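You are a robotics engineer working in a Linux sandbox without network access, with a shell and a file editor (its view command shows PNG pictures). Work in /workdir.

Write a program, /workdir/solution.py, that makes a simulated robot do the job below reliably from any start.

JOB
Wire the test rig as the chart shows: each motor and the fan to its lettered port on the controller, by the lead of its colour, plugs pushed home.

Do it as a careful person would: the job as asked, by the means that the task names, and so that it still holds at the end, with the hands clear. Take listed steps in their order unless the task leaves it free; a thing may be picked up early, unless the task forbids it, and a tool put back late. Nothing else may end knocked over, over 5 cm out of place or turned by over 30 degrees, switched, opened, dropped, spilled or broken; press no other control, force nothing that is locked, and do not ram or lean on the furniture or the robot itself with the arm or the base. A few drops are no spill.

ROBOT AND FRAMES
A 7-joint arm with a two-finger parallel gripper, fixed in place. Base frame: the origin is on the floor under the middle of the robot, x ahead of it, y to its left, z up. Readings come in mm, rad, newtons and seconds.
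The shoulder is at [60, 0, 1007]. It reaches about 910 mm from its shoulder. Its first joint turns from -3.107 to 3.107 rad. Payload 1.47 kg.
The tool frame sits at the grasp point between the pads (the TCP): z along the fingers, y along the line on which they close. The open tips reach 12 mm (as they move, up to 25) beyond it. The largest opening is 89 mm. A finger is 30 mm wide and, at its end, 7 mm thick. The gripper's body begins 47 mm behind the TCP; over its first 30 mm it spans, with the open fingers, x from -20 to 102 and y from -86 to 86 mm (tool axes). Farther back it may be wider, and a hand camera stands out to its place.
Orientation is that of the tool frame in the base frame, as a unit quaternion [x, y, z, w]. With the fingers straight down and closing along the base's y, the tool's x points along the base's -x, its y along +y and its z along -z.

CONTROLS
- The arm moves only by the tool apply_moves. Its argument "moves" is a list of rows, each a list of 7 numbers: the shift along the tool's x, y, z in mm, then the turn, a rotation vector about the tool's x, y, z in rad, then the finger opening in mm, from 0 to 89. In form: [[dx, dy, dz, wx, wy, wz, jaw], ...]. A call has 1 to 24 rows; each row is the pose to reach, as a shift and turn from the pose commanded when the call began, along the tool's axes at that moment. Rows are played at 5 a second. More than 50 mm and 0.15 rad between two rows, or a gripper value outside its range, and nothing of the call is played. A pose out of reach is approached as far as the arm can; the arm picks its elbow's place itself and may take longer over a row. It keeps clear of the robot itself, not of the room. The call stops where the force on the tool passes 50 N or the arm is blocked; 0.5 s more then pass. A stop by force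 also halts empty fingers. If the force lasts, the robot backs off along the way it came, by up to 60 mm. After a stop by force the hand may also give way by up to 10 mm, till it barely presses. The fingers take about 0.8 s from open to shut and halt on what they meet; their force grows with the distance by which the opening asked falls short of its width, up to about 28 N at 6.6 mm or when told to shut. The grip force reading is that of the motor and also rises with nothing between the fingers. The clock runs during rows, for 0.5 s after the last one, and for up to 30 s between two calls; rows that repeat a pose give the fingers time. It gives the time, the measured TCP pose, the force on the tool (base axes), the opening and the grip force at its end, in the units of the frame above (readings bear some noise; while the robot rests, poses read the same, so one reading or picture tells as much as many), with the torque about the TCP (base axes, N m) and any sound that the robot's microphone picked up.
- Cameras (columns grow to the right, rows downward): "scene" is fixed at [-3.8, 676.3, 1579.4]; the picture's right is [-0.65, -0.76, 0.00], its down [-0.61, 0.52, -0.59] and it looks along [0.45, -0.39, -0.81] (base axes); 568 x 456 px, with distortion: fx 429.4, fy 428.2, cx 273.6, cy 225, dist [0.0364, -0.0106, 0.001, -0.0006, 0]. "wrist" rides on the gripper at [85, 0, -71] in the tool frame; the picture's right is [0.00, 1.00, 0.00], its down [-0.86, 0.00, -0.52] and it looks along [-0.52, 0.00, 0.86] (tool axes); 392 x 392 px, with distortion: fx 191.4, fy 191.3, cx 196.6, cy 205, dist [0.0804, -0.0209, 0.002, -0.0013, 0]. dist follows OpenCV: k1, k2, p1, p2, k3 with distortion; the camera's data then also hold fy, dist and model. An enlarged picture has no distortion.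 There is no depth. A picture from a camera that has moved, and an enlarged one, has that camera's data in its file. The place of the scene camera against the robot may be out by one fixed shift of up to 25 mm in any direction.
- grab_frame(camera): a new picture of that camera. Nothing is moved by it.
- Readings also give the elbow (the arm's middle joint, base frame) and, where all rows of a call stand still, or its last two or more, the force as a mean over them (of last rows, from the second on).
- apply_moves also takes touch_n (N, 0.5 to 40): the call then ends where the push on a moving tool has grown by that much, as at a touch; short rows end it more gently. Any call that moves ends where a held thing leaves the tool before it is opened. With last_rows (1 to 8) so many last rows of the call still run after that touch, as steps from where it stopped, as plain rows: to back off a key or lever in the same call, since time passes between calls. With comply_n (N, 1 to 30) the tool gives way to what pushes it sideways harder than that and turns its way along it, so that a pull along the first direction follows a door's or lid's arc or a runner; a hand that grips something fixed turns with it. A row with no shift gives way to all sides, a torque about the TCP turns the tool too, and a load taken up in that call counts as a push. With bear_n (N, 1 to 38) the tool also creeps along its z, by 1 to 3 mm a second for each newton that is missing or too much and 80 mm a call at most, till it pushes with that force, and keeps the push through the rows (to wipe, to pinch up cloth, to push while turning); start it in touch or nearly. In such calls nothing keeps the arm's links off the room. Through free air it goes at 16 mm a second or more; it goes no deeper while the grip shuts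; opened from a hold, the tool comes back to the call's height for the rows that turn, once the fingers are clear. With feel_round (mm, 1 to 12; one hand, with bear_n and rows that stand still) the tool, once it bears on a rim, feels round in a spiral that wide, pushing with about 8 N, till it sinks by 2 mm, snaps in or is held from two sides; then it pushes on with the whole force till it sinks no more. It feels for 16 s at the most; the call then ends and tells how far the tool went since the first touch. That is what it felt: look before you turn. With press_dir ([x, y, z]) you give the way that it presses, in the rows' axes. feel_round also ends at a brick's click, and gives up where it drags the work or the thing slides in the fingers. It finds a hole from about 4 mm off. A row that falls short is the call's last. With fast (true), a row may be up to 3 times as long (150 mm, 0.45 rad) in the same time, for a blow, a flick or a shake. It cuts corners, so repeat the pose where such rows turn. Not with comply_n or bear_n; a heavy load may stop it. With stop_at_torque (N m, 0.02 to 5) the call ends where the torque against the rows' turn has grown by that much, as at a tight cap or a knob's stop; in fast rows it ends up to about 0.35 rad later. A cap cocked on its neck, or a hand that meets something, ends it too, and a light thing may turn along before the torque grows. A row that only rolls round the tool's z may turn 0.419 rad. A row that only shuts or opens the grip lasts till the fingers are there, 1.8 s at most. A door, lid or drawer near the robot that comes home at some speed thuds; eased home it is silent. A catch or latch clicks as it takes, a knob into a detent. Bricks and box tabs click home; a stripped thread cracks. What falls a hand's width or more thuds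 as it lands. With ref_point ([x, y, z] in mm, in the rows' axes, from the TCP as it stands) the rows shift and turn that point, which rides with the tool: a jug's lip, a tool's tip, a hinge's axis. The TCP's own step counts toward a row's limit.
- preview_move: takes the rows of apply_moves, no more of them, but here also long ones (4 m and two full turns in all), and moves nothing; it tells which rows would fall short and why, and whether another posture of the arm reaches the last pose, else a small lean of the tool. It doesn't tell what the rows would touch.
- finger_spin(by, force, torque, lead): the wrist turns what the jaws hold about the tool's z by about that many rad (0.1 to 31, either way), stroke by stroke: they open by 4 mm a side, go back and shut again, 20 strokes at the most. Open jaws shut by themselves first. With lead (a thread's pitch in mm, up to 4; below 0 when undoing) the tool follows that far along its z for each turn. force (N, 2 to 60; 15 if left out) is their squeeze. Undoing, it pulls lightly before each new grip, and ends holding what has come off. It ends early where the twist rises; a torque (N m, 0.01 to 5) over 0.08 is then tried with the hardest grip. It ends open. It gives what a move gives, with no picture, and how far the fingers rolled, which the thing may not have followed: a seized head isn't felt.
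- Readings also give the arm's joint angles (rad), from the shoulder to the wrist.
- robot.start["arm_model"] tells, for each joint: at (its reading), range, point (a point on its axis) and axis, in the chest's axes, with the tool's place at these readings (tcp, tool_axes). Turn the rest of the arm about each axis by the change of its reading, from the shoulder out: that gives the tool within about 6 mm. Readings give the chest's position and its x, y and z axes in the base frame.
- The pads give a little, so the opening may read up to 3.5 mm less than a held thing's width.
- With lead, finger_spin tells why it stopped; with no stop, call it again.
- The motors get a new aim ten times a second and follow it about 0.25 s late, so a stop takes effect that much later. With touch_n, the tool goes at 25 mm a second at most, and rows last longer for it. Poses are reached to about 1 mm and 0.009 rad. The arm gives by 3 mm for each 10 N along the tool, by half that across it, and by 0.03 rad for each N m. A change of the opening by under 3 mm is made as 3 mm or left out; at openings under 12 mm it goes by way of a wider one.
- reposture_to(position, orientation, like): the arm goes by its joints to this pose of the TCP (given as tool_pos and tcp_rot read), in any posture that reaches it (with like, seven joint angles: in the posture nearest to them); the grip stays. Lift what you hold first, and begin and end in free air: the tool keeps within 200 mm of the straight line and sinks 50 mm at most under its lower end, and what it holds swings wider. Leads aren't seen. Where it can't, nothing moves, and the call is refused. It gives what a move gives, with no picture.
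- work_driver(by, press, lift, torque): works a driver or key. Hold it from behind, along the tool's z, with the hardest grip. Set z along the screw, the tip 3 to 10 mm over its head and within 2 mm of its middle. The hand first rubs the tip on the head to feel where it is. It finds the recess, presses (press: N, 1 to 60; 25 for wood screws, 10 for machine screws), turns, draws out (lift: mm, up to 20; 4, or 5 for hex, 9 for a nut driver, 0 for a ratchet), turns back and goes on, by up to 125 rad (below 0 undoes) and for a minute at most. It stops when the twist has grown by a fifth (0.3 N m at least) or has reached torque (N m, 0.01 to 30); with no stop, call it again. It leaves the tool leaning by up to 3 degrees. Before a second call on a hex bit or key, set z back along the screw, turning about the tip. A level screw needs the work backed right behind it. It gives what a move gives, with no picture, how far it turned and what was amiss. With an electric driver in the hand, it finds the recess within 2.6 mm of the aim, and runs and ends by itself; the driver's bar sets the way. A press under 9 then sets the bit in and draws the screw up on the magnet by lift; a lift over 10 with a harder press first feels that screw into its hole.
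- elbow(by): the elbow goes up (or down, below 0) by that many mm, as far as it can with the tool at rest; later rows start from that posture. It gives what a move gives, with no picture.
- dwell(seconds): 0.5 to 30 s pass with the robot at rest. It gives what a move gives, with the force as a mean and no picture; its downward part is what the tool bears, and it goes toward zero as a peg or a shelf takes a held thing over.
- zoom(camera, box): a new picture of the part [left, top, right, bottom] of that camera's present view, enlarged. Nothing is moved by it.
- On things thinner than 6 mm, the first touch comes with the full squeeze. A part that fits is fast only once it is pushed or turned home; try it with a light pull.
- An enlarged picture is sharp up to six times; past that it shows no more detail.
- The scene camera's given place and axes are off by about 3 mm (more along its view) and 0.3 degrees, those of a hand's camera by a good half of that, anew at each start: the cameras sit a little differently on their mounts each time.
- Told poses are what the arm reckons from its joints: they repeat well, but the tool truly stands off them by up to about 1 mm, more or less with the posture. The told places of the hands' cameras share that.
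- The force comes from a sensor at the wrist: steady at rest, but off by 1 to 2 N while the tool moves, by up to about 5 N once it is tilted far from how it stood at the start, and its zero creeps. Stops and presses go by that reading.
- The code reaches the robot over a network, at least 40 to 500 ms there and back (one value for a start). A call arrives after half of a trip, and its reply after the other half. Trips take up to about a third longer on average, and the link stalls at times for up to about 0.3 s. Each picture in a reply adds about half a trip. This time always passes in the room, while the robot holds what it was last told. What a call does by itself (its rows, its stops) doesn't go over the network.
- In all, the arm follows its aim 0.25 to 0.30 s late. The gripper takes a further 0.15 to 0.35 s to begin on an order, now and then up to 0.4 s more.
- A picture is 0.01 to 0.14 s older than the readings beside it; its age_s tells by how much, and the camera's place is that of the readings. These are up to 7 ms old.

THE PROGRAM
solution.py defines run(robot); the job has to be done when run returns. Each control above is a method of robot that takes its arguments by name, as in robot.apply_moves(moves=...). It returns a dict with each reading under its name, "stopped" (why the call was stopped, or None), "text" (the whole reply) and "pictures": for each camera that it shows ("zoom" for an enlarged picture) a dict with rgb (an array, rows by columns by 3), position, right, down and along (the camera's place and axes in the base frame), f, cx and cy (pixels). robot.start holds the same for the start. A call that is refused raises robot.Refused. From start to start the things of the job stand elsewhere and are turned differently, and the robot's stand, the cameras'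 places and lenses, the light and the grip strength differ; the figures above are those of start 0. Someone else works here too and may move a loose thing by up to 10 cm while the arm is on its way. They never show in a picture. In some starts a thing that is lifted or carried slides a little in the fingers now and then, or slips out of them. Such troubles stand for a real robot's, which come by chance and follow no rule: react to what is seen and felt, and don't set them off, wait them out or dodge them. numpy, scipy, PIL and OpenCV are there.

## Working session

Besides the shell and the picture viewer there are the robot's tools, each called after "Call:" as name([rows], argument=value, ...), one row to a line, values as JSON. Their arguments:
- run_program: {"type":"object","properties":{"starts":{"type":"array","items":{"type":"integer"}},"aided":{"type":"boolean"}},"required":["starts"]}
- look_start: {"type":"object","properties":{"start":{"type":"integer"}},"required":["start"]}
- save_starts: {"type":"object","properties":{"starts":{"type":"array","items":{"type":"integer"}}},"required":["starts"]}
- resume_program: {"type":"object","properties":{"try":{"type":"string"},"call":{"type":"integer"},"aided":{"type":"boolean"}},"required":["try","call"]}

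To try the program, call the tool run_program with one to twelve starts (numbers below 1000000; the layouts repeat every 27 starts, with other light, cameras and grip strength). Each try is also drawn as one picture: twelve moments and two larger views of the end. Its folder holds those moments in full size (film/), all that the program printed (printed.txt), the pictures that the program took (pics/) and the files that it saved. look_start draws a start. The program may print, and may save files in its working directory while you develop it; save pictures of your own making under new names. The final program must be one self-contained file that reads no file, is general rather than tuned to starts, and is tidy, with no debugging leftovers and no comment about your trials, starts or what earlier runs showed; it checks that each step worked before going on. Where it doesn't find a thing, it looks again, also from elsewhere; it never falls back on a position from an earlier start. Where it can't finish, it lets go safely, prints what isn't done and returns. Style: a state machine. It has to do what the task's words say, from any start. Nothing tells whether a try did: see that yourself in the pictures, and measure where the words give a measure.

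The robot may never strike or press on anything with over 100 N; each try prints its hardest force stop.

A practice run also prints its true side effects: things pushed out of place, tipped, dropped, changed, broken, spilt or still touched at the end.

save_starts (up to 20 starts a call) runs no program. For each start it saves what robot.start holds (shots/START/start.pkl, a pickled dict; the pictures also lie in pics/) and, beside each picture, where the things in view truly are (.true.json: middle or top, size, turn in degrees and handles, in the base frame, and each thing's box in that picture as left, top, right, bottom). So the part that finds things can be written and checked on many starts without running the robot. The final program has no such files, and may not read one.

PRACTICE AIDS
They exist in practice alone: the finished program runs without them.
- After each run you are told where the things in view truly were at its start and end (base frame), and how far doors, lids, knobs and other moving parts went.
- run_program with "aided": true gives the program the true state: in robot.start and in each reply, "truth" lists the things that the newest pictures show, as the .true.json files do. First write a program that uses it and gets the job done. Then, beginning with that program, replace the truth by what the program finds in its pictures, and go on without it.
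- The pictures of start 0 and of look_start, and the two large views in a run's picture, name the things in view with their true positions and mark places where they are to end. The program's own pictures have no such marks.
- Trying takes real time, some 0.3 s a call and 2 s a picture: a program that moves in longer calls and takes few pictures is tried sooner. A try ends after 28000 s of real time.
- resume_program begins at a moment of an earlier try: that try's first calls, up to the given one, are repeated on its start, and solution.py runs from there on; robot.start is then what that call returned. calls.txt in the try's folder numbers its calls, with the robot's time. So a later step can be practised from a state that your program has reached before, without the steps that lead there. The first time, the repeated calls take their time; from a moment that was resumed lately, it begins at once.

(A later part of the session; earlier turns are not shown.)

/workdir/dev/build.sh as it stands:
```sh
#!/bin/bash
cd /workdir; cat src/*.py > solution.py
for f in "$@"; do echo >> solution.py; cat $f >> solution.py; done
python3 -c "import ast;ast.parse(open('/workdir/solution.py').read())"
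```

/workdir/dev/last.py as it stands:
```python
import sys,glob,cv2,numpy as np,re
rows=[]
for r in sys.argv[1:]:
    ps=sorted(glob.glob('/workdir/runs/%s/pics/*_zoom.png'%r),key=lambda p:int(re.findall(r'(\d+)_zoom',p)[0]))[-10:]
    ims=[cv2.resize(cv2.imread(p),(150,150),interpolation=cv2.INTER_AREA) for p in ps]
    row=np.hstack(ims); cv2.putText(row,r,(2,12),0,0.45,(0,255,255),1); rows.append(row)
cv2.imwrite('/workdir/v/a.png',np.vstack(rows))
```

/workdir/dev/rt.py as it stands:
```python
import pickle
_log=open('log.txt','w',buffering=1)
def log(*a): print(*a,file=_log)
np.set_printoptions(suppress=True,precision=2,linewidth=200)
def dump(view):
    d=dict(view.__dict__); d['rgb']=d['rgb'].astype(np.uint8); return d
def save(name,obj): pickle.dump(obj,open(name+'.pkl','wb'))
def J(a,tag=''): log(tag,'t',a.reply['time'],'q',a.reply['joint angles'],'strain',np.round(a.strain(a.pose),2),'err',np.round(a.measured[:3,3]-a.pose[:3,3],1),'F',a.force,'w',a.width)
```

Call:
run_program(starts=[141,143,144,146,148,150,152,155,160,165,169,212])

```text
start 141: the program ran to its end; ended at 1136 s after 629 calls; force stops 0; side effects: none; picture: runs/053_start141/film.png
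truly, at the start (base frame, mm): red lead middle [259.0, -318.0, 742.0]; red plug middle [458.0, -159.0, 746.0], turned -58.0 degrees; red plug middle [79.0, -500.0, 746.0], turned 136.0 degrees; green lead middle [349.0, -191.0, 743.0]; green plug middle [490.0, -79.0, 746.0], turned -52.0 degrees; green plug middle [209.0, -302.0, 746.0], turned 128.0 degrees; blue lead middle [72.0, -457.0, 743.0]; blue plug middle [228.0, -369.0, 746.0], turned -63.0 degrees; blue plug middle [-81.0, -549.0, 746.0], turned 120.0 degrees; yellow lead middle [326.0, -517.0, 743.0]; yellow plug middle [479.0, -317.0, 746.0], turned -46.0 degrees; yellow plug middle [185.0, -727.0, 746.0], turned 142.0 degrees; white lead middle [435.0, -393.0, 742.0]; white plug middle [610.0, -171.0, 746.0], turned -37.0 degrees; white plug middle [250.0, -606.0, 746.0], turned 137.0 degrees
truly, at the end (base frame, mm): red lead middle [267.0, -239.0, 754.0]; red plug middle [235.0, -412.0, 780.0], turned -135.0 degrees; red plug middle [458.0, -190.0, 780.0], turned -134.0 degrees; green lead middle [293.0, -226.0, 763.0]; green plug middle [398.0, -249.0, 780.0], turned -135.0 degrees; green plug middle [320.0, -327.0, 780.0], turned -134.0 degrees; blue lead middle [103.0, -420.0, 759.0]; blue plug middle [129.0, -518.0, 780.0], turned -135.0 degrees; blue plug middle [207.0, -440.0, 780.0], turned -136.0 degrees; yellow lead middle [100.0, -401.0, 754.0]; yellow plug middle [69.0, -578.0, 781.0], turned -135.0 degrees; yellow plug middle [292.0, -356.0, 780.0], turned -134.0 degrees; white lead middle [70.0, -427.0, 756.0]; white plug middle [264.0, -384.0, 780.0], turned -135.0 degrees; white plug middle [6.0, -642.0, 780.0], turned -135.0 degrees
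Setback in pick: the fingers did not close on the plug alone
Setback in pick: the fingers did not close on the plug alone

start 143: the program ran to its end; ended at 748 s after 514 calls; force stops 0; side effects: none; picture: runs/053_start143/film.png
truly, at the start (base frame, mm): red lead middle [451.0, 274.0, 742.0]; red plug middle [290.0, 474.0, 746.0], turned 39.0 degrees; red plug middle [613.0, 75.0, 746.0], turned -141.0 degrees; green lead middle [280.0, 318.0, 743.0]; green plug middle [169.0, 459.0, 746.0], turned 38.0 degrees; green plug middle [389.0, 177.0, 746.0], turned -142.0 degrees; blue lead middle [582.0, 10.0, 743.0]; blue plug middle [447.0, 128.0, 746.0], turned 49.0 degrees; blue plug middle [717.0, -107.0, 746.0], turned -131.0 degrees; yellow lead middle [659.0, 316.0, 743.0]; yellow plug middle [466.0, 485.0, 746.0], turned 49.0 degrees; yellow plug middle [852.0, 147.0, 746.0], turned -131.0 degrees; white lead middle [611.0, 456.0, 742.0]; white plug middle [396.0, 638.0, 746.0], turned 50.0 degrees; white plug middle [827.0, 275.0, 746.0], turned -130.0 degrees
truly, at the end (base frame, mm): red lead middle [360.0, 302.0, 753.0]; red plug middle [296.0, 493.0, 780.0], turned -44.0 degrees; red plug middle [518.0, 271.0, 780.0], turned -45.0 degrees; green lead middle [332.0, 329.0, 764.0]; green plug middle [356.0, 433.0, 780.0], turned -45.0 degrees; green plug middle [433.0, 355.0, 780.0], turned -44.0 degrees; blue lead middle [512.0, 153.0, 760.0]; blue plug middle [546.0, 243.0, 780.0], turned -46.0 degrees; blue plug middle [624.0, 165.0, 780.0], turned -45.0 degrees; yellow lead middle [493.0, 148.0, 755.0]; yellow plug middle [462.0, 327.0, 780.0], turned -45.0 degrees; yellow plug middle [684.0, 105.0, 780.0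], turned -46.0 degrees; white lead middle [537.0, 104.0, 754.0]; white plug middle [490.0, 299.0, 781.0], turned -45.0 degrees; white plug middle [748.0, 41.0, 780.0], turned -45.0 degrees

start 144: the program ran to its end; ended at 785 s after 495 calls; force stops 0; side effects: none; picture: runs/053_start144/film.png
truly, at the start (base frame, mm): red lead middle [381.0, 286.0, 742.0]; red plug middle [214.0, 481.0, 746.0], turned 40.0 degrees; red plug middle [547.0, 91.0, 746.0], turned -140.0 degrees; green lead middle [198.0, 331.0, 743.0]; green plug middle [76.0, 462.0, 746.0], turned 43.0 degrees; green plug middle [320.0, 200.0, 746.0], turned -137.0 degrees; blue lead middle [642.0, 52.0, 743.0]; blue plug middle [505.0, 167.0, 746.0], turned 50.0 degrees; blue plug middle [780.0, -62.0, 746.0], turned -130.0 degrees; yellow lead middle [641.0, 307.0, 743.0]; yellow plug middle [501.0, 521.0, 746.0], turned 32.0 degrees; yellow plug middle [787.0, 96.0, 746.0], turned -145.0 degrees; white lead middle [564.0, 423.0, 742.0]; white plug middle [390.0, 645.0, 746.0], turned 38.0 degrees; white plug middle [738.0, 201.0, 746.0], turned -142.0 degrees; wiring chart middle [718.0, 511.0, 873.0], turned -45.0 degrees
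truly, at the end (base frame, mm): red lead middle [295.0, 272.0, 754.0]; red plug middle [260.0, 458.0, 780.0], turned -45.0 degrees; red plug middle [483.0, 236.0, 780.0], turned -46.0 degrees; green lead middle [296.0, 294.0, 764.0]; green plug middle [320.0, 398.0, 780.0], turned -45.0 degrees; green plug middle [398.0, 320.0, 780.0], turned -45.0 degrees; blue lead middle [487.0, 102.0, 760.0]; blue plug middle [511.0, 207.0, 780.0], turned -46.0 degrees; blue plug middle [589.0, 129.0, 780.0], turned -44.0 degrees; yellow lead middle [469.0, 100.0, 755.0]; yellow plug middle [649.0, 69.0, 780.0], turned -45.0 degrees; yellow plug middle [426.0, 292.0, 780.0], turned -45.0 degrees; white lead middle [504.0, 55.0, 756.0]; white plug middle [713.0, 6.0, 781.0], turned -45.0 degrees; white plug middle [455.0, 264.0, 780.0], turned -45.0 degrees

start 146: the program ran to its end; ended at 760 s after 520 calls; force stops 0; side effects: none; picture: runs/053_start146/film.png
truly, at the start (base frame, mm): red lead middle [374.0, 411.0, 742.0]; red plug middle [213.0, 607.0, 746.0], turned 27.0 degrees; red plug middle [545.0, 221.0, 746.0], turned -139.0 degrees; green lead middle [253.0, 362.0, 743.0]; green plug middle [126.0, 488.0, 746.0], turned 45.0 degrees; green plug middle [379.0, 235.0, 746.0], turned -135.0 degrees; blue lead middle [580.0, 23.0, 743.0]; blue plug middle [467.0, 162.0, 746.0], turned 39.0 degrees; blue plug middle [694.0, -115.0, 746.0], turned -141.0 degrees; yellow lead middle [668.0, 319.0, 743.0]; yellow plug middle [477.0, 490.0, 746.0], turned 48.0 degrees; yellow plug middle [860.0, 149.0, 746.0], turned -131.0 degrees; white lead middle [607.0, 466.0, 742.0]; white plug middle [442.0, 695.0, 746.0], turned 35.0 degrees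; white plug middle [778.0, 242.0, 746.0], turned -140.0 degrees
truly, at the end (base frame, mm): red lead middle [330.0, 309.0, 754.0]; red plug middle [517.0, 271.0, 780.0], turned -49.0 degrees; red plug middle [295.0, 493.0, 780.0], turned -45.0 degrees; green lead middle [331.0, 330.0, 763.0]; green plug middle [355.0, 434.0, 780.0], turned -45.0 degrees; green plug middle [434.0, 355.0, 780.0], turned -44.0 degrees; blue lead middle [523.0, 135.0, 762.0]; blue plug middle [546.0, 243.0, 780.0], turned -46.0 degrees; blue plug middle [624.0, 164.0, 780.0], turned -44.0 degrees; yellow lead middle [493.0, 145.0, 757.0]; yellow plug middle [462.0, 327.0, 780.0], turned -43.0 degrees; yellow plug middle [684.0, 105.0, 781.0], turned -46.0 degrees; white lead middle [539.0, 92.0, 755.0]; white plug middle [748.0, 41.0, 780.0], turned -45.0 degrees; white plug middle [490.0, 299.0, 780.0], turned -45.0 degrees

start 148: the program ran to its end; ended at 826 s after 510 calls; force stops 0; side effects: none; picture: runs/053_start148/film.png
truly, at the start (base frame, mm): red lead middle [386.0, 242.0, 743.0]; red plug middle [198.0, 416.0, 746.0], turned 47.0 degrees; red plug middle [600.0, 112.0, 746.0], turned -100.0 degrees; green lead middle [306.0, 369.0, 743.0]; green plug middle [179.0, 495.0, 746.0], turned 45.0 degrees; green plug middle [433.0, 243.0, 746.0], turned -135.0 degrees; blue lead middle [586.0, 60.0, 743.0]; blue plug middle [478.0, 202.0, 746.0], turned 39.0 degrees; blue plug middle [697.0, -81.0, 746.0], turned -138.0 degrees; yellow lead middle [519.0, 383.0, 743.0]; yellow plug middle [343.0, 570.0, 746.0], turned 43.0 degrees; yellow plug middle [695.0, 197.0, 746.0], turned -137.0 degrees; white lead middle [573.0, 413.0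, 742.0]; white plug middle [386.0, 625.0, 746.0], turned 41.0 degrees; white plug middle [758.0, 201.0, 746.0], turned -139.0 degrees
truly, at the end (base frame, mm): red lead middle [260.0, 307.0, 755.0]; red plug middle [225.0, 493.0, 780.0], turned -45.0 degrees; red plug middle [447.0, 271.0, 780.0], turned -45.0 degrees; green lead middle [260.0, 328.0, 761.0]; green plug middle [363.0, 355.0, 780.0], turned -45.0 degrees; green plug middle [285.0, 434.0, 780.0], turned -45.0 degrees; blue lead middle [453.0, 134.0, 761.0]; blue plug middle [476.0, 243.0, 780.0], turned -46.0 degrees; blue plug middle [554.0, 165.0, 780.0], turned -44.0 degrees; yellow lead middle [428.0, 137.0, 756.0]; yellow plug middle [391.0, 327.0, 780.0], turned -44.0 degrees; yellow plug middle [614.0, 105.0, 780.0], turned -45.0 degrees; white lead middle [462.0, 106.0, 759.0]; white plug middle [420.0, 299.0, 780.0], turned -45.0 degrees; white plug middle [678.0, 41.0, 780.0], turned -45.0 degrees
Setback in read_rig: the lettering was not read
Setback in pick: stopped in row 2: the held thing left the tool; the commanded pose is now the measured one

start 150: the program ran to its end; ended at 829 s after 481 calls; force stops 0; side effects: none; picture: runs/053_start150/film.png
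truly, at the start (base frame, mm): red lead middle [342.0, 261.0, 743.0]; red plug middle [161.0, 443.0, 746.0], turned 44.0 degrees; red plug middle [531.0, 88.0, 746.0], turned -128.0 degrees; green lead middle [182.0, 384.0, 743.0]; green plug middle [65.0, 520.0, 746.0], turned 41.0 degrees; green plug middle [298.0, 248.0, 746.0], turned -139.0 degrees; blue lead middle [562.0, 47.0, 743.0]; blue plug middle [402.0, 126.0, 746.0], turned 64.0 degrees; blue plug middle [723.0, -33.0, 746.0], turned -116.0 degrees; yellow lead middle [553.0, 413.0, 743.0]; yellow plug middle [395.0, 615.0, 746.0], turned 42.0 degrees; yellow plug middle [700.0, 203.0, 746.0], turned -146.0 degrees; white lead middle [554.0, 469.0, 742.0]; white plug middle [366.0, 679.0, 746.0], turned 42.0 degrees; white plug middle [742.0, 258.0, 746.0], turned -138.0 degrees
truly, at the end (base frame, mm): red lead middle [272.0, 302.0, 754.0]; red plug middle [225.0, 493.0, 780.0], turned -44.0 degrees; red plug middle [447.0, 271.0, 780.0], turned -45.0 degrees; green lead middle [261.0, 330.0, 763.0]; green plug middle [285.0, 433.0, 780.0], turned -45.0 degrees; green plug middle [363.0, 356.0, 780.0], turned -45.0 degrees; blue lead middle [437.0, 165.0, 763.0]; blue plug middle [476.0, 243.0, 780.0], turned -46.0 degrees; blue plug middle [553.0, 165.0, 780.0], turned -46.0 degrees; yellow lead middle [430.0, 138.0, 755.0]; yellow plug middle [614.0, 105.0, 781.0], turned -45.0 degrees; yellow plug middle [391.0, 327.0, 780.0], turned -44.0 degrees; white lead middle [467.0, 92.0, 755.0]; white plug middle [678.0, 41.0, 780.0], turned -45.0 degrees; white plug middle [420.0, 299.0, 780.0], turned -45.0 degrees

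start 152: the program ran to its end; ended at 773 s after 477 calls; force stops 0; side effects: none; picture: runs/053_start152/film.png
truly, at the start (base frame, mm): red lead middle [295.0, -292.0, 743.0]; red plug middle [495.0, -131.0, 746.0], turned -51.0 degrees; red plug middle [94.0, -452.0, 746.0], turned 129.0 degrees; green lead middle [382.0, -104.0, 743.0]; green plug middle [529.0, -2.0, 746.0], turned -55.0 degrees; green plug middle [235.0, -206.0, 746.0], turned 125.0 degrees; blue lead middle [120.0, -466.0, 743.0]; blue plug middle [254.0, -348.0, 746.0], turned -49.0 degrees; blue plug middle [-11.0, -588.0, 746.0], turned 134.0 degrees; yellow lead middle [294.0, -562.0, 743.0]; yellow plug middle [475.0, -380.0, 746.0], turned -44.0 degrees; yellow plug middle [113.0, -743.0, 746.0], turned 135.0 degrees; white lead middle [384.0, -526.0, 742.0]; white plug middle [555.0, -301.0, 746.0], turned -36.0 degrees; white plug middle [212.0, -749.0, 746.0], turned 142.0 degrees; wiring chart middle [498.0, -614.0, 873.0], turned -142.0 degrees
truly, at the end (base frame, mm): red lead middle [266.0, -248.0, 755.0]; red plug middle [458.0, -190.0, 780.0], turned -134.0 degrees; red plug middle [235.0, -412.0, 780.0], turned -135.0 degrees; green lead middle [294.0, -225.0, 764.0]; green plug middle [398.0, -250.0, 781.0], turned -135.0 degrees; green plug middle [320.0, -327.0, 780.0], turned -135.0 degrees; blue lead middle [119.0, -408.0, 762.0]; blue plug middle [129.0, -518.0, 781.0], turned -135.0 degrees; blue plug middle [207.0, -440.0, 780.0], turned -136.0 degrees; yellow lead middle [102.0, -399.0, 754.0]; yellow plug middle [69.0, -578.0, 781.0], turned -135.0 degrees; yellow plug middle [292.0, -356.0, 780.0], turned -135.0 degrees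; white lead middle [72.0, -427.0, 756.0]; white plug middle [264.0, -384.0, 780.0], turned -135.0 degrees; white plug middle [6.0, -642.0, 780.0], turned -135.0 degrees

start 155: the program ran to its end; ended at 681 s after 450 calls; force stops 0; side effects: none; picture: runs/053_start155/film.png
truly, at the start (base frame, mm): red lead middle [397.0, 348.0, 743.0]; red plug middle [230.0, 543.0, 746.0], turned 41.0 degrees; red plug middle [556.0, 147.0, 746.0], turned -143.0 degrees; green lead middle [232.0, 456.0, 743.0]; green plug middle [130.0, 603.0, 746.0], turned 35.0 degrees; green plug middle [334.0, 309.0, 746.0], turned -145.0 degrees; blue lead middle [616.0, 104.0, 743.0]; blue plug middle [519.0, 255.0, 746.0], turned 31.0 degrees; blue plug middle [719.0, -42.0, 746.0], turned -144.0 degrees; yellow lead middle [580.0, 387.0, 743.0]; yellow plug middle [387.0, 556.0, 746.0], turned 49.0 degrees; yellow plug middle [773.0, 218.0, 746.0], turned -129.0 degrees; white lead middle [573.0, 500.0, 742.0]; white plug middle [412.0, 731.0, 746.0], turned 35.0 degrees; white plug middle [734.0, 268.0, 746.0], turned -144.0 degrees; folded green t-shirt middle [58.0, 751.0, 771.0], turned -44.0 degrees
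truly, at the end (base frame, mm): red lead middle [353.0, 302.0, 754.0]; red plug middle [295.0, 493.0, 780.0], turned -44.0 degrees; red plug middle [518.0, 271.0, 781.0], turned -45.0 degrees; green lead middle [331.0, 331.0, 762.0]; green plug middle [355.0, 434.0, 780.0], turned -45.0 degrees; green plug middle [433.0, 356.0, 780.0], turned -45.0 degrees; blue lead middle [514.0, 156.0, 760.0]; blue plug middle [624.0, 165.0, 780.0], turned -45.0 degrees; blue plug middle [546.0, 243.0, 780.0], turned -46.0 degrees; yellow lead middle [497.0, 143.0, 755.0]; yellow plug middle [462.0, 327.0, 780.0], turned -45.0 degrees; yellow plug middle [684.0, 105.0, 780.0], turned -45.0 degrees; white lead middle [539.0, 93.0, 755.0]; white plug middle [748.0, 41.0, 780.0], turned -45.0 degrees; white plug middle [490.0, 299.0, 781.0], turned -45.0 degrees

start 160: the program ran to its end; ended at 781 s after 481 calls; force stops 0; side effects: none; picture: runs/053_start160/film.png
truly, at the start (base frame, mm): red lead middle [493.0, -62.0, 743.0]; red plug middle [475.0, 194.0, 746.0], turned 2.0 degrees; red plug middle [519.0, -317.0, 750.0], turned -172.0 degrees; green lead middle [529.0, 237.0, 744.0]; green plug middle [595.0, 403.0, 746.0], turned -20.0 degrees; green plug middle [449.0, 78.0, 747.0], turned 151.0 degrees; blue lead middle [525.0, -333.0, 743.0]; blue plug middle [468.0, -163.0, 746.0], turned 18.0 degrees; blue plug middle [579.0, -504.0, 746.0], turned -162.0 degrees; yellow lead middle [768.0, 4.0, 743.0]; yellow plug middle [800.0, 258.0, 746.0], turned -7.0 degrees; yellow plug middle [736.0, -251.0, 746.0], turned 173.0 degrees; white lead middle [827.0, -37.0, 742.0]; white plug middle [872.0, 242.0, 746.0], turned -9.0 degrees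; white plug middle [782.0, -315.0, 746.0], turned 171.0 degrees
truly, at the end (base frame, mm): red lead middle [504.0, 73.0, 755.0]; red plug middle [608.0, 240.0, 780.0], turned -89.0 degrees; red plug middle [608.0, -75.0, 780.0], turned -90.0 degrees; green lead middle [518.0, 100.0, 761.0]; green plug middle [608.0, 155.0, 780.0], turned -90.0 degrees; green plug middle [608.0, 45.0, 780.0], turned -90.0 degrees; blue lead middle [528.0, -137.0, 765.0]; blue plug middle [608.0, -115.0, 780.0], turned -91.0 degrees; blue plug middle [608.0, -225.0, 780.0], turned -91.0 degrees; yellow lead middle [504.0, -161.0, 755.0]; yellow plug middle [608.0, -310.0, 780.0], turned -90.0 degrees; yellow plug middle [608.0, 5.0, 780.0], turned -90.0 degrees; white lead middle [500.0, -200.0, 755.0]; white plug middle [608.0, -400.0, 780.0], turned -90.0 degrees; white plug middle [608.0, -35.0, 781.0], turned -90.0 degrees

start 165: the program ran to its end; ended at 862 s after 532 calls; force stops 0; side effects: none; picture: runs/053_start165/film.png
truly, at the start (base frame, mm): red lead middle [439.0, 274.0, 742.0]; red plug middle [278.0, 474.0, 746.0], turned 40.0 degrees; red plug middle [606.0, 79.0, 746.0], turned -138.0 degrees; green lead middle [352.0, 335.0, 744.0]; green plug middle [206.0, 439.0, 746.0], turned 55.0 degrees; green plug middle [498.0, 233.0, 747.0], turned -122.0 degrees; blue lead middle [518.0, 134.0, 743.0]; blue plug middle [394.0, 263.0, 746.0], turned 44.0 degrees; blue plug middle [643.0, 6.0, 746.0], turned -136.0 degrees; yellow lead middle [660.0, 321.0, 743.0]; yellow plug middle [462.0, 485.0, 746.0], turned 52.0 degrees; yellow plug middle [853.0, 152.0, 746.0], turned -132.0 degrees; white lead middle [477.0, 495.0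, 742.0]; white plug middle [292.0, 707.0, 746.0], turned 41.0 degrees; white plug middle [663.0, 284.0, 746.0], turned -139.0 degrees
truly, at the end (base frame, mm): red lead middle [342.0, 305.0, 756.0]; red plug middle [295.0, 493.0, 780.0], turned -44.0 degrees; red plug middle [518.0, 271.0, 780.0], turned -45.0 degrees; green lead middle [331.0, 328.0, 759.0]; green plug middle [433.0, 356.0, 780.0], turned -44.0 degrees; green plug middle [355.0, 434.0, 780.0], turned -46.0 degrees; blue lead middle [508.0, 165.0, 763.0]; blue plug middle [546.0, 243.0, 780.0], turned -47.0 degrees; blue plug middle [624.0, 165.0, 781.0], turned -45.0 degrees; yellow lead middle [495.0, 146.0, 755.0]; yellow plug middle [462.0, 327.0, 780.0], turned -45.0 degrees; yellow plug middle [684.0, 105.0, 780.0], turned -45.0 degrees; white lead middle [535.0, 108.0, 755.0]; white plug middle [490.0, 299.0, 781.0], turned -45.0 degrees; white plug middle [748.0, 41.0, 780.0], turned -45.0 degrees

start 169: the program ran to its end; ended at 765 s after 459 calls; force stops 0; side effects: none; picture: runs/053_start169/film.png
truly, at the start (base frame, mm): red lead middle [475.0, -91.0, 742.0]; red plug middle [487.0, 165.0, 746.0], turned -3.0 degrees; red plug middle [463.0, -347.0, 746.0], turned 177.0 degrees; green lead middle [402.0, 9.0, 743.0]; green plug middle [395.0, 188.0, 746.0], turned 2.0 degrees; green plug middle [409.0, -170.0, 746.0], turned -178.0 degrees; blue lead middle [388.0, -334.0, 743.0]; blue plug middle [354.0, -158.0, 746.0], turned 11.0 degrees; blue plug middle [423.0, -510.0, 746.0], turned -169.0 degrees; yellow lead middle [625.0, -198.0, 743.0]; yellow plug middle [627.0, 58.0, 746.0], turned 0.0 degrees; yellow plug middle [623.0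, -455.0, 746.0], turned 180.0 degrees; white lead middle [693.0, -171.0, 742.0]; white plug middle [703.0, 111.0, 746.0], turned -2.0 degrees; white plug middle [682.0, -453.0, 746.0], turned 178.0 degrees
truly, at the end (base frame, mm): red lead middle [420.0, -86.0, 755.0]; red plug middle [508.0, 90.0, 780.0], turned -90.0 degrees; red plug middle [508.0, -225.0, 780.0], turned -90.0 degrees; green lead middle [418.0, -51.0, 763.0]; green plug middle [508.0, 5.0, 780.0], turned -90.0 degrees; green plug middle [508.0, -105.0, 780.0], turned -90.0 degrees; blue lead middle [421.0, -301.0, 760.0]; blue plug middle [508.0, -264.0, 780.0], turned -91.0 degrees; blue plug middle [508.0, -375.0, 780.0], turned -90.0 degrees; yellow lead middle [403.0, -301.0, 754.0]; yellow plug middle [508.0, -145.0, 780.0], turned -90.0 degrees; yellow plug middle [508.0, -460.0, 781.0], turned -91.0 degrees; white lead middle [404.0, -353.0, 754.0]; white plug middle [509.0, -185.0, 780.0], turned -90.0 degrees; white plug middle [509.0, -550.0, 780.0], turned -90.0 degrees

start 212: the program ran to its end; ended at 882 s after 524 calls; force stops 0; side effects: none; picture: runs/053_start212/film.png
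truly, at the start (base frame, mm): red lead middle [307.0, 341.0, 743.0]; red plug middle [108.0, 503.0, 746.0], turned 50.0 degrees; red plug middle [508.0, 182.0, 746.0], turned -128.0 degrees; green lead middle [158.0, 459.0, 743.0]; green plug middle [4.0, 550.0, 746.0], turned 59.0 degrees; green plug middle [312.0, 367.0, 746.0], turned -121.0 degrees; blue lead middle [533.0, 109.0, 743.0]; blue plug middle [408.0, 237.0, 746.0], turned 46.0 degrees; blue plug middle [652.0, -25.0, 746.0], turned -141.0 degrees; yellow lead middle [539.0, 398.0, 743.0]; yellow plug middle [346.0, 567.0, 746.0], turned 49.0 degrees; yellow plug middle [732.0, 229.0, 746.0], turned -131.0 degrees; white lead middle [603.0, 407.0, 744.0]; white plug middle [424.0, 623.0, 747.0], turned 47.0 degrees; white plug middle [786.0, 194.0, 746.0], turned -139.0 degrees
truly, at the end (base frame, mm): red lead middle [261.0, 307.0, 754.0]; red plug middle [448.0, 271.0, 780.0], turned -45.0 degrees; red plug middle [225.0, 493.0, 780.0], turned -44.0 degrees; green lead middle [263.0, 330.0, 759.0]; green plug middle [285.0, 433.0, 780.0], turned -46.0 degrees; green plug middle [363.0, 355.0, 780.0], turned -44.0 degrees; blue lead middle [455.0, 138.0, 759.0]; blue plug middle [554.0, 165.0, 780.0], turned -45.0 degrees; blue plug middle [476.0, 242.0, 780.0], turned -45.0 degrees; yellow lead middle [424.0, 144.0, 757.0]; yellow plug middle [391.0, 327.0, 780.0], turned -45.0 degrees; yellow plug middle [614.0, 104.0, 781.0], turned -45.0 degrees; white lead middle [321.0, 435.0, 761.0]; white plug middle [96.0, 525.0, 751.0], turned -66.0 degrees; white plug middle [541.0, 313.0, 746.0], turned -140.0 degrees
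Not done: the white lead
```

View /workdir/runs/053_start212/film.png

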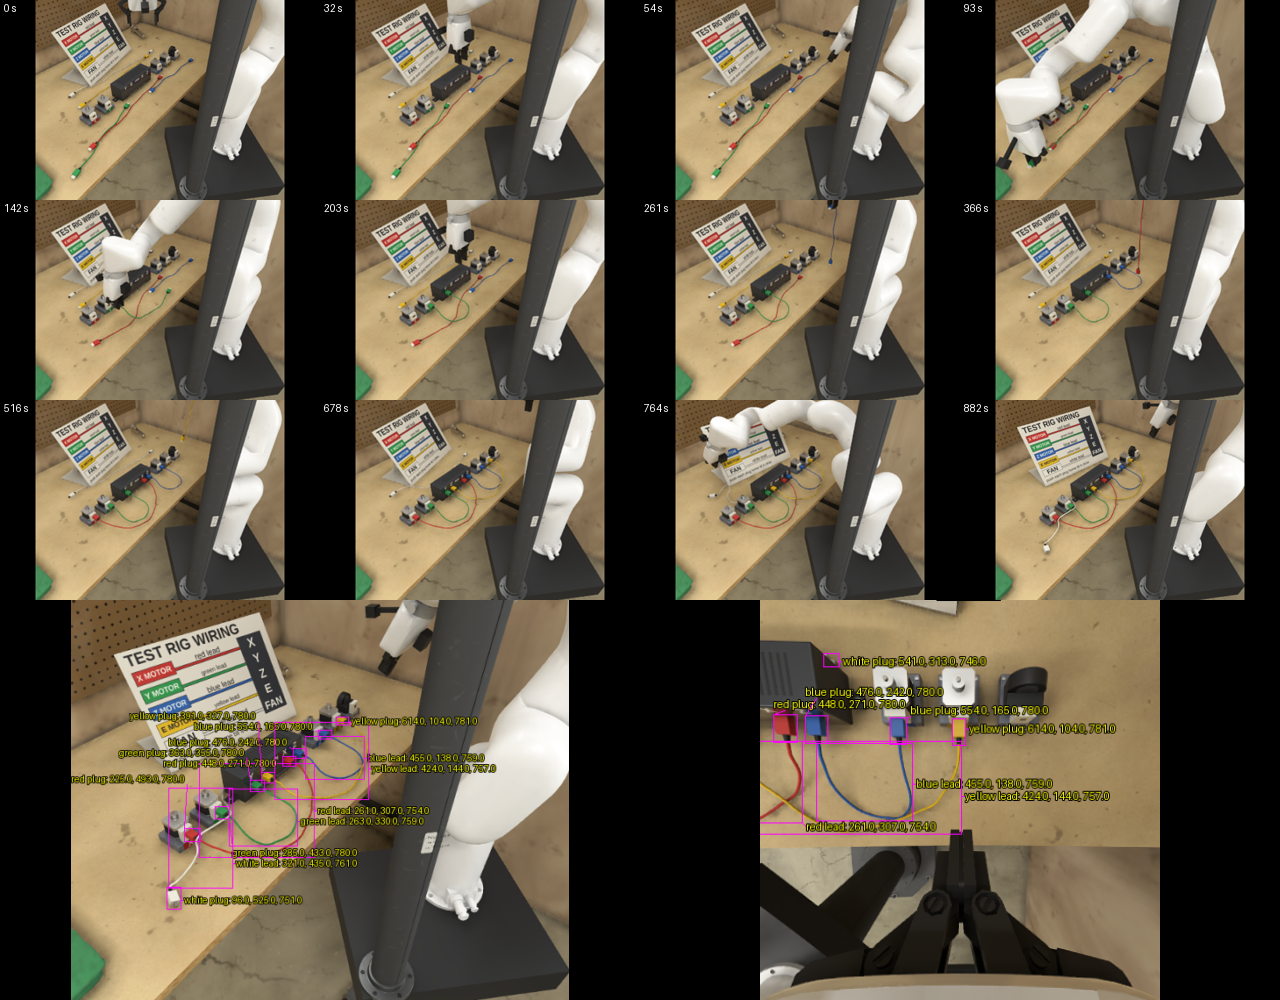

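```bash
cd /workdir && python3 dev/last.py 053_start146 053_start141; ls runs/053_start212/pics | grep png | tail -40 | tr '\n' ' '; tail -5 runs/053_start212/calls.txt; ls -d runs/*start{23,50,77,104,131,158,185} 2>/dev/null | tr '\n' ' '
```

```text
457_zoom.png 460_zoom.png 462_zoom.png 464_zoom.png 466_zoom.png 468_zoom.png 470_zoom.png 473_zoom.png 475_zoom.png 479_zoom.png 482_zoom.png 492_zoom.png 498_zoom.png 505_zoom.png 507_zoom.png 509_zoom.png 511_zoom.png 513_zoom.png 515_zoom.png 517_zoom.png 520_zoom.png 522_zoom.png 527_zoom.png 530_zoom.png 539_zoom.png 545_zoom.png 547_zoom.png 549_zoom.png 551_zoom.png 553_zoom.png 555_zoom.png 557_zoom.png 561_zoom.png 563_zoom.png 565_zoom.png 567_zoom.png 569_zoom.png 571_zoom.png 573_zoom.png 575_zoom.png 520 879.0 s apply_moves
521 879.1 s zoom
522 880.5 s apply_moves
523 880.6 s zoom
524 882.1 s apply_moves
runs/023_start50 runs/024_start50 runs/024_start77 runs/025_start77 runs/027_start23 runs/028_start77 runs/029_start77 runs/030_start77 runs/031_start104 runs/031_start50 runs/031_start77 runs/032_start77 runs/041_start131 runs/049_start158 runs/052_start185 
```

View /workdir/v/a.png

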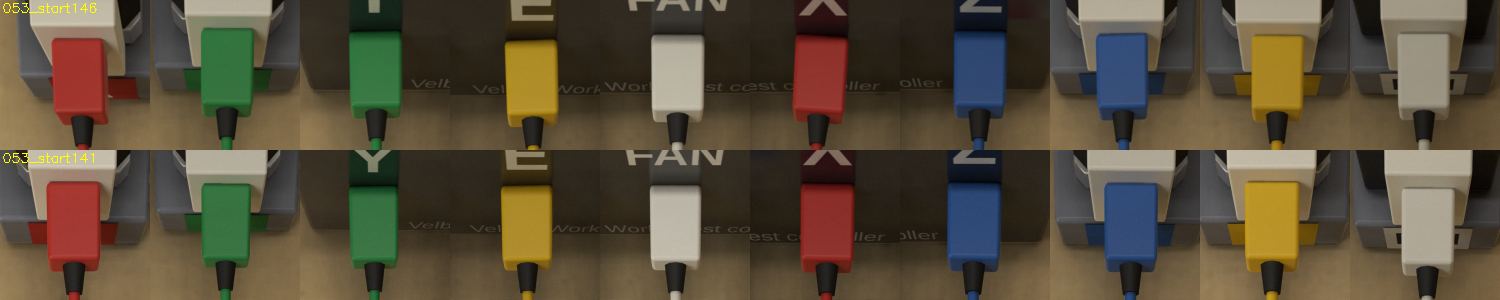

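```bash
cd /workdir && cat > /tmp/s.py <<'EOF'
import sys,glob,cv2,numpy as np
r=sys.argv[1]; ims=[]
for n in sys.argv[2].split(','):
    im=cv2.resize(cv2.imread('/workdir/runs/%s/pics/%s_zoom.png'%(r,n)),(380,380),interpolation=cv2.INTER_AREA); cv2.putText(im,n,(2,14),0,0.5,(0,255,255),1); ims.append(im)
while len(ims)%4: ims.append(ims[0]*0)
cv2.imwrite('/workdir/v/a.png',np.vstack([np.hstack(ims[i:i+4]) for i in range(0,len(ims),4)]))
EOF
ls runs/053_start212/pics | grep png | tail -62 | head -24| tr '\n' ' '; python3 /tmp/s.py 053_start212 457,479,482,492,498,505,507,527,539,545,549,555; sed -n '/def choose/,/def pick/p' src/60_job.py | head -5
```

```text
359_zoom.png 369_zoom.png 380_zoom.png 383_zoom.png 387_zoom.png 389_zoom.png 394_zoom.png 397_zoom.png 399_zoom.png 410_zoom.png 413_zoom.png 416_zoom.png 418_zoom.png 420_zoom.png 422_zoom.png 424_zoom.png 427_zoom.png 429_zoom.png 434_zoom.png 437_zoom.png 445_zoom.png 451_zoom.png 457_zoom.png 460_zoom.png     def choose(self):
        """Settle which plug is next, where it goes, and whether its lead has to be freed or laid out anew."""
        if self.astray:
            return self.push_back
        if self.arm.popped or not self.waiting:
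```

View /workdir/v/a.png

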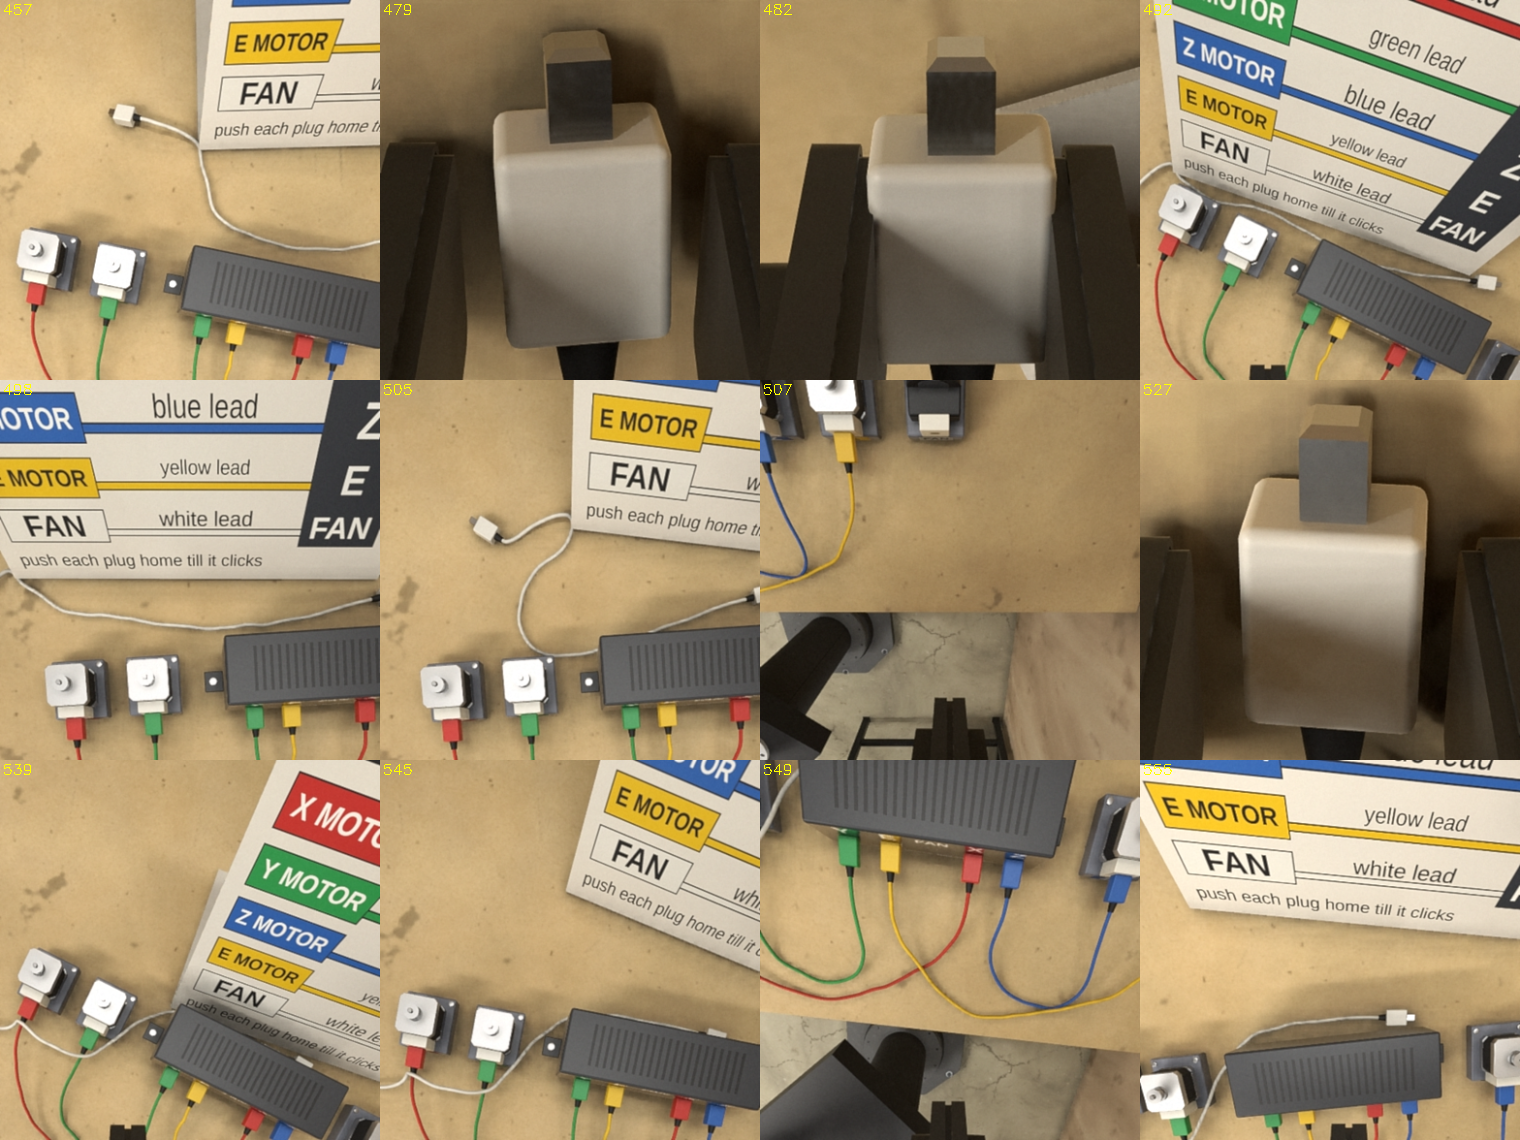

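```bash
cd /workdir && dev/build.sh dev/rt.py dev/trace.py; cat dev/plans.py; sed -n 1,30p dev/fits.py
```

```text
exec(open('/workdir/dev/lib.py').read())
ims=[]
for a in sys.argv[1:]:
    run,ns=a.split(':'); full=run.endswith('+'); run=run.rstrip('+')
    for n in ns.split(','):
        im=cv2.imread(f'/workdir/runs/{run}/plan{int(n):02d}.jpg'); im=im[(60 if full else 290):,40:]
        ims.append(txt(cv2.resize(im,None,fx=.62,fy=.62,interpolation=cv2.INTER_AREA),f'{run} {n}'))
cv2.imwrite('/workdir/v/a.png',grid(ims,2))
exec(open('/workdir/dev/lib.py').read())
def LF(run,n):
    d=L(f'/workdir/runs/{run}/fit{int(n):03d}.pkl'); v=d['view']; v['rgb']=cv2.imdecode(v['rgb'],1); v['hidden']=np.zeros(v['shape'],bool); d['view']=LD(v)
    d['parts']=[Part(*p) for p in d['parts']]; return d
if __name__=='__main__' and len(sys.argv)>1:
    ims=[]
    for a in sys.argv[1:]:
        run,ns=a.split(':')
        for n in ns.split(','):
            d=LF(run,n); ims.append(txt(draw(d['view'],d['pose'],d['parts']),'%s %s %s'%(run,n,np.round(d['seen'],2))))
    cv2.imwrite('/workdir/v/a.png',grid(ims,4))
```

Call:
run_program(starts=[212,239,266,293])

```text
start 212: the program ran to its end; ended at 1079 s after 648 calls; force stops 0; side effects: none; picture: runs/054_start212/film.png
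truly, at the start (base frame, mm): red lead middle [307.0, 341.0, 743.0]; red plug middle [108.0, 503.0, 746.0], turned 50.0 degrees; red plug middle [508.0, 182.0, 746.0], turned -128.0 degrees; green lead middle [158.0, 459.0, 743.0]; green plug middle [4.0, 550.0, 746.0], turned 59.0 degrees; green plug middle [312.0, 367.0, 746.0], turned -121.0 degrees; blue lead middle [533.0, 109.0, 743.0]; blue plug middle [408.0, 237.0, 746.0], turned 46.0 degrees; blue plug middle [652.0, -25.0, 746.0], turned -141.0 degrees; yellow lead middle [539.0, 398.0, 743.0]; yellow plug middle [346.0, 567.0, 746.0], turned 49.0 degrees; yellow plug middle [732.0, 229.0, 746.0], turned -131.0 degrees; white lead middle [603.0, 407.0, 744.0]; white plug middle [424.0, 623.0, 747.0], turned 47.0 degrees; white plug middle [786.0, 194.0, 746.0], turned -139.0 degrees
truly, at the end (base frame, mm): red lead middle [296.0, 301.0, 754.0]; red plug middle [225.0, 493.0, 780.0], turned -44.0 degrees; red plug middle [448.0, 270.0, 780.0], turned -45.0 degrees; green lead middle [263.0, 330.0, 760.0]; green plug middle [285.0, 433.0, 780.0], turned -45.0 degrees; green plug middle [363.0, 356.0, 780.0], turned -45.0 degrees; blue lead middle [450.0, 146.0, 759.0]; blue plug middle [554.0, 164.0, 781.0], turned -44.0 degrees; blue plug middle [476.0, 243.0, 780.0], turned -46.0 degrees; yellow lead middle [426.0, 144.0, 753.0]; yellow plug middle [391.0, 327.0, 780.0], turned -44.0 degrees; yellow plug middle [614.0, 105.0, 780.0], turned -45.0 degrees; white lead middle [497.0, 97.0, 753.0]; white plug middle [678.0, 41.0, 781.0], turned -45.0 degrees; white plug middle [420.0, 299.0, 780.0], turned -45.0 degrees
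Setback in pick: the plug is not where it was
Setback in put_down: a pose was out of reach

start 239: the program ran to its end; ended at 929 s after 586 calls; force stops 0; side effects: none; picture: runs/054_start239/film.png
truly, at the start (base frame, mm): red lead middle [307.0, 341.0, 743.0]; red plug middle [108.0, 503.0, 746.0], turned 50.0 degrees; red plug middle [508.0, 182.0, 746.0], turned -128.0 degrees; green lead middle [158.0, 459.0, 743.0]; green plug middle [4.0, 550.0, 746.0], turned 59.0 degrees; green plug middle [312.0, 367.0, 746.0], turned -121.0 degrees; blue lead middle [533.0, 109.0, 743.0]; blue plug middle [408.0, 237.0, 746.0], turned 46.0 degrees; blue plug middle [652.0, -25.0, 746.0], turned -141.0 degrees; yellow lead middle [539.0, 398.0, 743.0]; yellow plug middle [346.0, 567.0, 746.0], turned 49.0 degrees; yellow plug middle [732.0, 229.0, 746.0], turned -131.0 degrees; white lead middle [603.0, 407.0, 744.0]; white plug middle [424.0, 623.0, 747.0], turned 47.0 degrees; white plug middle [786.0, 194.0, 746.0], turned -139.0 degrees
truly, at the end (base frame, mm): red lead middle [262.0, 305.0, 754.0]; red plug middle [447.0, 271.0, 780.0], turned -45.0 degrees; red plug middle [225.0, 493.0, 780.0], turned -44.0 degrees; green lead middle [263.0, 330.0, 760.0]; green plug middle [285.0, 434.0, 780.0], turned -45.0 degrees; green plug middle [362.0, 356.0, 780.0], turned -46.0 degrees; blue lead middle [455.0, 138.0, 758.0]; blue plug middle [554.0, 165.0, 780.0], turned -45.0 degrees; blue plug middle [476.0, 242.0, 780.0], turned -46.0 degrees; yellow lead middle [424.0, 145.0, 755.0]; yellow plug middle [391.0, 327.0, 780.0], turned -44.0 degrees; yellow plug middle [614.0, 105.0, 780.0], turned -45.0 degrees; white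 lead middle [507.0, 84.0, 757.0]; white plug middle [678.0, 41.0, 780.0], turned -45.0 degrees; white plug middle [420.0, 299.0, 781.0], turned -45.0 degrees

start 266: the program ran to its end; ended at 1203 s after 603 calls; force stops 0; side effects: none; picture: runs/054_start266/film.png
truly, at the start (base frame, mm): red lead middle [307.0, 341.0, 743.0]; red plug middle [108.0, 503.0, 746.0], turned 50.0 degrees; red plug middle [508.0, 182.0, 746.0], turned -128.0 degrees; green lead middle [158.0, 459.0, 743.0]; green plug middle [4.0, 550.0, 746.0], turned 59.0 degrees; green plug middle [312.0, 367.0, 746.0], turned -121.0 degrees; blue lead middle [533.0, 109.0, 743.0]; blue plug middle [408.0, 237.0, 746.0], turned 46.0 degrees; blue plug middle [652.0, -25.0, 746.0], turned -141.0 degrees; yellow lead middle [539.0, 398.0, 743.0]; yellow plug middle [346.0, 567.0, 746.0], turned 49.0 degrees; yellow plug middle [732.0, 229.0, 746.0], turned -131.0 degrees; white lead middle [603.0, 407.0, 744.0]; white plug middle [424.0, 623.0, 747.0], turned 47.0 degrees; white plug middle [786.0, 194.0, 746.0], turned -139.0 degrees
truly, at the end (base frame, mm): red lead middle [263.0, 308.0, 754.0]; red plug middle [447.0, 271.0, 780.0], turned -45.0 degrees; red plug middle [225.0, 493.0, 780.0], turned -44.0 degrees; green lead middle [264.0, 330.0, 759.0]; green plug middle [285.0, 433.0, 780.0], turned -45.0 degrees; green plug middle [363.0, 355.0, 780.0], turned -45.0 degrees; blue lead middle [455.0, 138.0, 759.0]; blue plug middle [554.0, 164.0, 780.0], turned -44.0 degrees; blue plug middle [476.0, 242.0, 780.0], turned -46.0 degrees; yellow lead middle [421.0, 149.0, 756.0]; yellow plug middle [391.0, 327.0, 780.0], turned -45.0 degrees;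 yellow plug middle [614.0, 105.0, 780.0], turned -46.0 degrees; white lead middle [475.0, 86.0, 755.0]; white plug middle [420.0, 299.0, 780.0], turned -44.0 degrees; white plug middle [678.0, 41.0, 780.0], turned -45.0 degrees

start 293: the program ran to its end; ended at 1247 s after 627 calls; force stops 1, the hardest at 50 N; side effects: none; picture: runs/054_start293/film.png
truly, at the start (base frame, mm): red lead middle [307.0, 341.0, 743.0]; red plug middle [108.0, 503.0, 746.0], turned 50.0 degrees; red plug middle [508.0, 182.0, 746.0], turned -128.0 degrees; green lead middle [158.0, 459.0, 743.0]; green plug middle [4.0, 550.0, 746.0], turned 59.0 degrees; green plug middle [312.0, 367.0, 746.0], turned -121.0 degrees; blue lead middle [533.0, 109.0, 743.0]; blue plug middle [408.0, 237.0, 746.0], turned 46.0 degrees; blue plug middle [652.0, -25.0, 746.0], turned -141.0 degrees; yellow lead middle [539.0, 398.0, 743.0]; yellow plug middle [346.0, 567.0, 746.0], turned 49.0 degrees; yellow plug middle [732.0, 229.0, 746.0], turned -131.0 degrees; white lead middle [603.0, 407.0, 744.0]; white plug middle [424.0, 623.0, 747.0], turned 47.0 degrees; white plug middle [786.0, 194.0, 746.0], turned -139.0 degrees
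truly, at the end (base frame, mm): red lead middle [265.0, 307.0, 753.0]; red plug middle [448.0, 270.0, 780.0], turned -44.0 degrees; red plug middle [225.0, 493.0, 780.0], turned -43.0 degrees; green lead middle [263.0, 330.0, 759.0]; green plug middle [285.0, 434.0, 780.0], turned -46.0 degrees; green plug middle [363.0, 355.0, 780.0], turned -44.0 degrees; blue lead middle [455.0, 138.0, 760.0]; blue plug middle [554.0, 164.0, 780.0], turned -44.0 degrees; blue plug middle [476.0, 242.0, 780.0], turned -45.0 degrees; yellow lead middle [425.0, 144.0, 754.0]; yellow plug middle [391.0, 327.0, 780.0], turned -44.0 degrees; yellow plug middle [613.0, 105.0, 780.0], turned -46.0 degrees; white lead middle [480.0, 99.0, 754.0]; white plug middle [678.0, 41.0, 780.0], turned -45.0 degrees; white plug middle [420.0, 299.0, 780.0], turned -44.0 degrees
Setback in push_back: stopped in row 8: the force on the tool passed its limit at 50 N (the readings are from after the stop); the commanded pose is now the measured one
```

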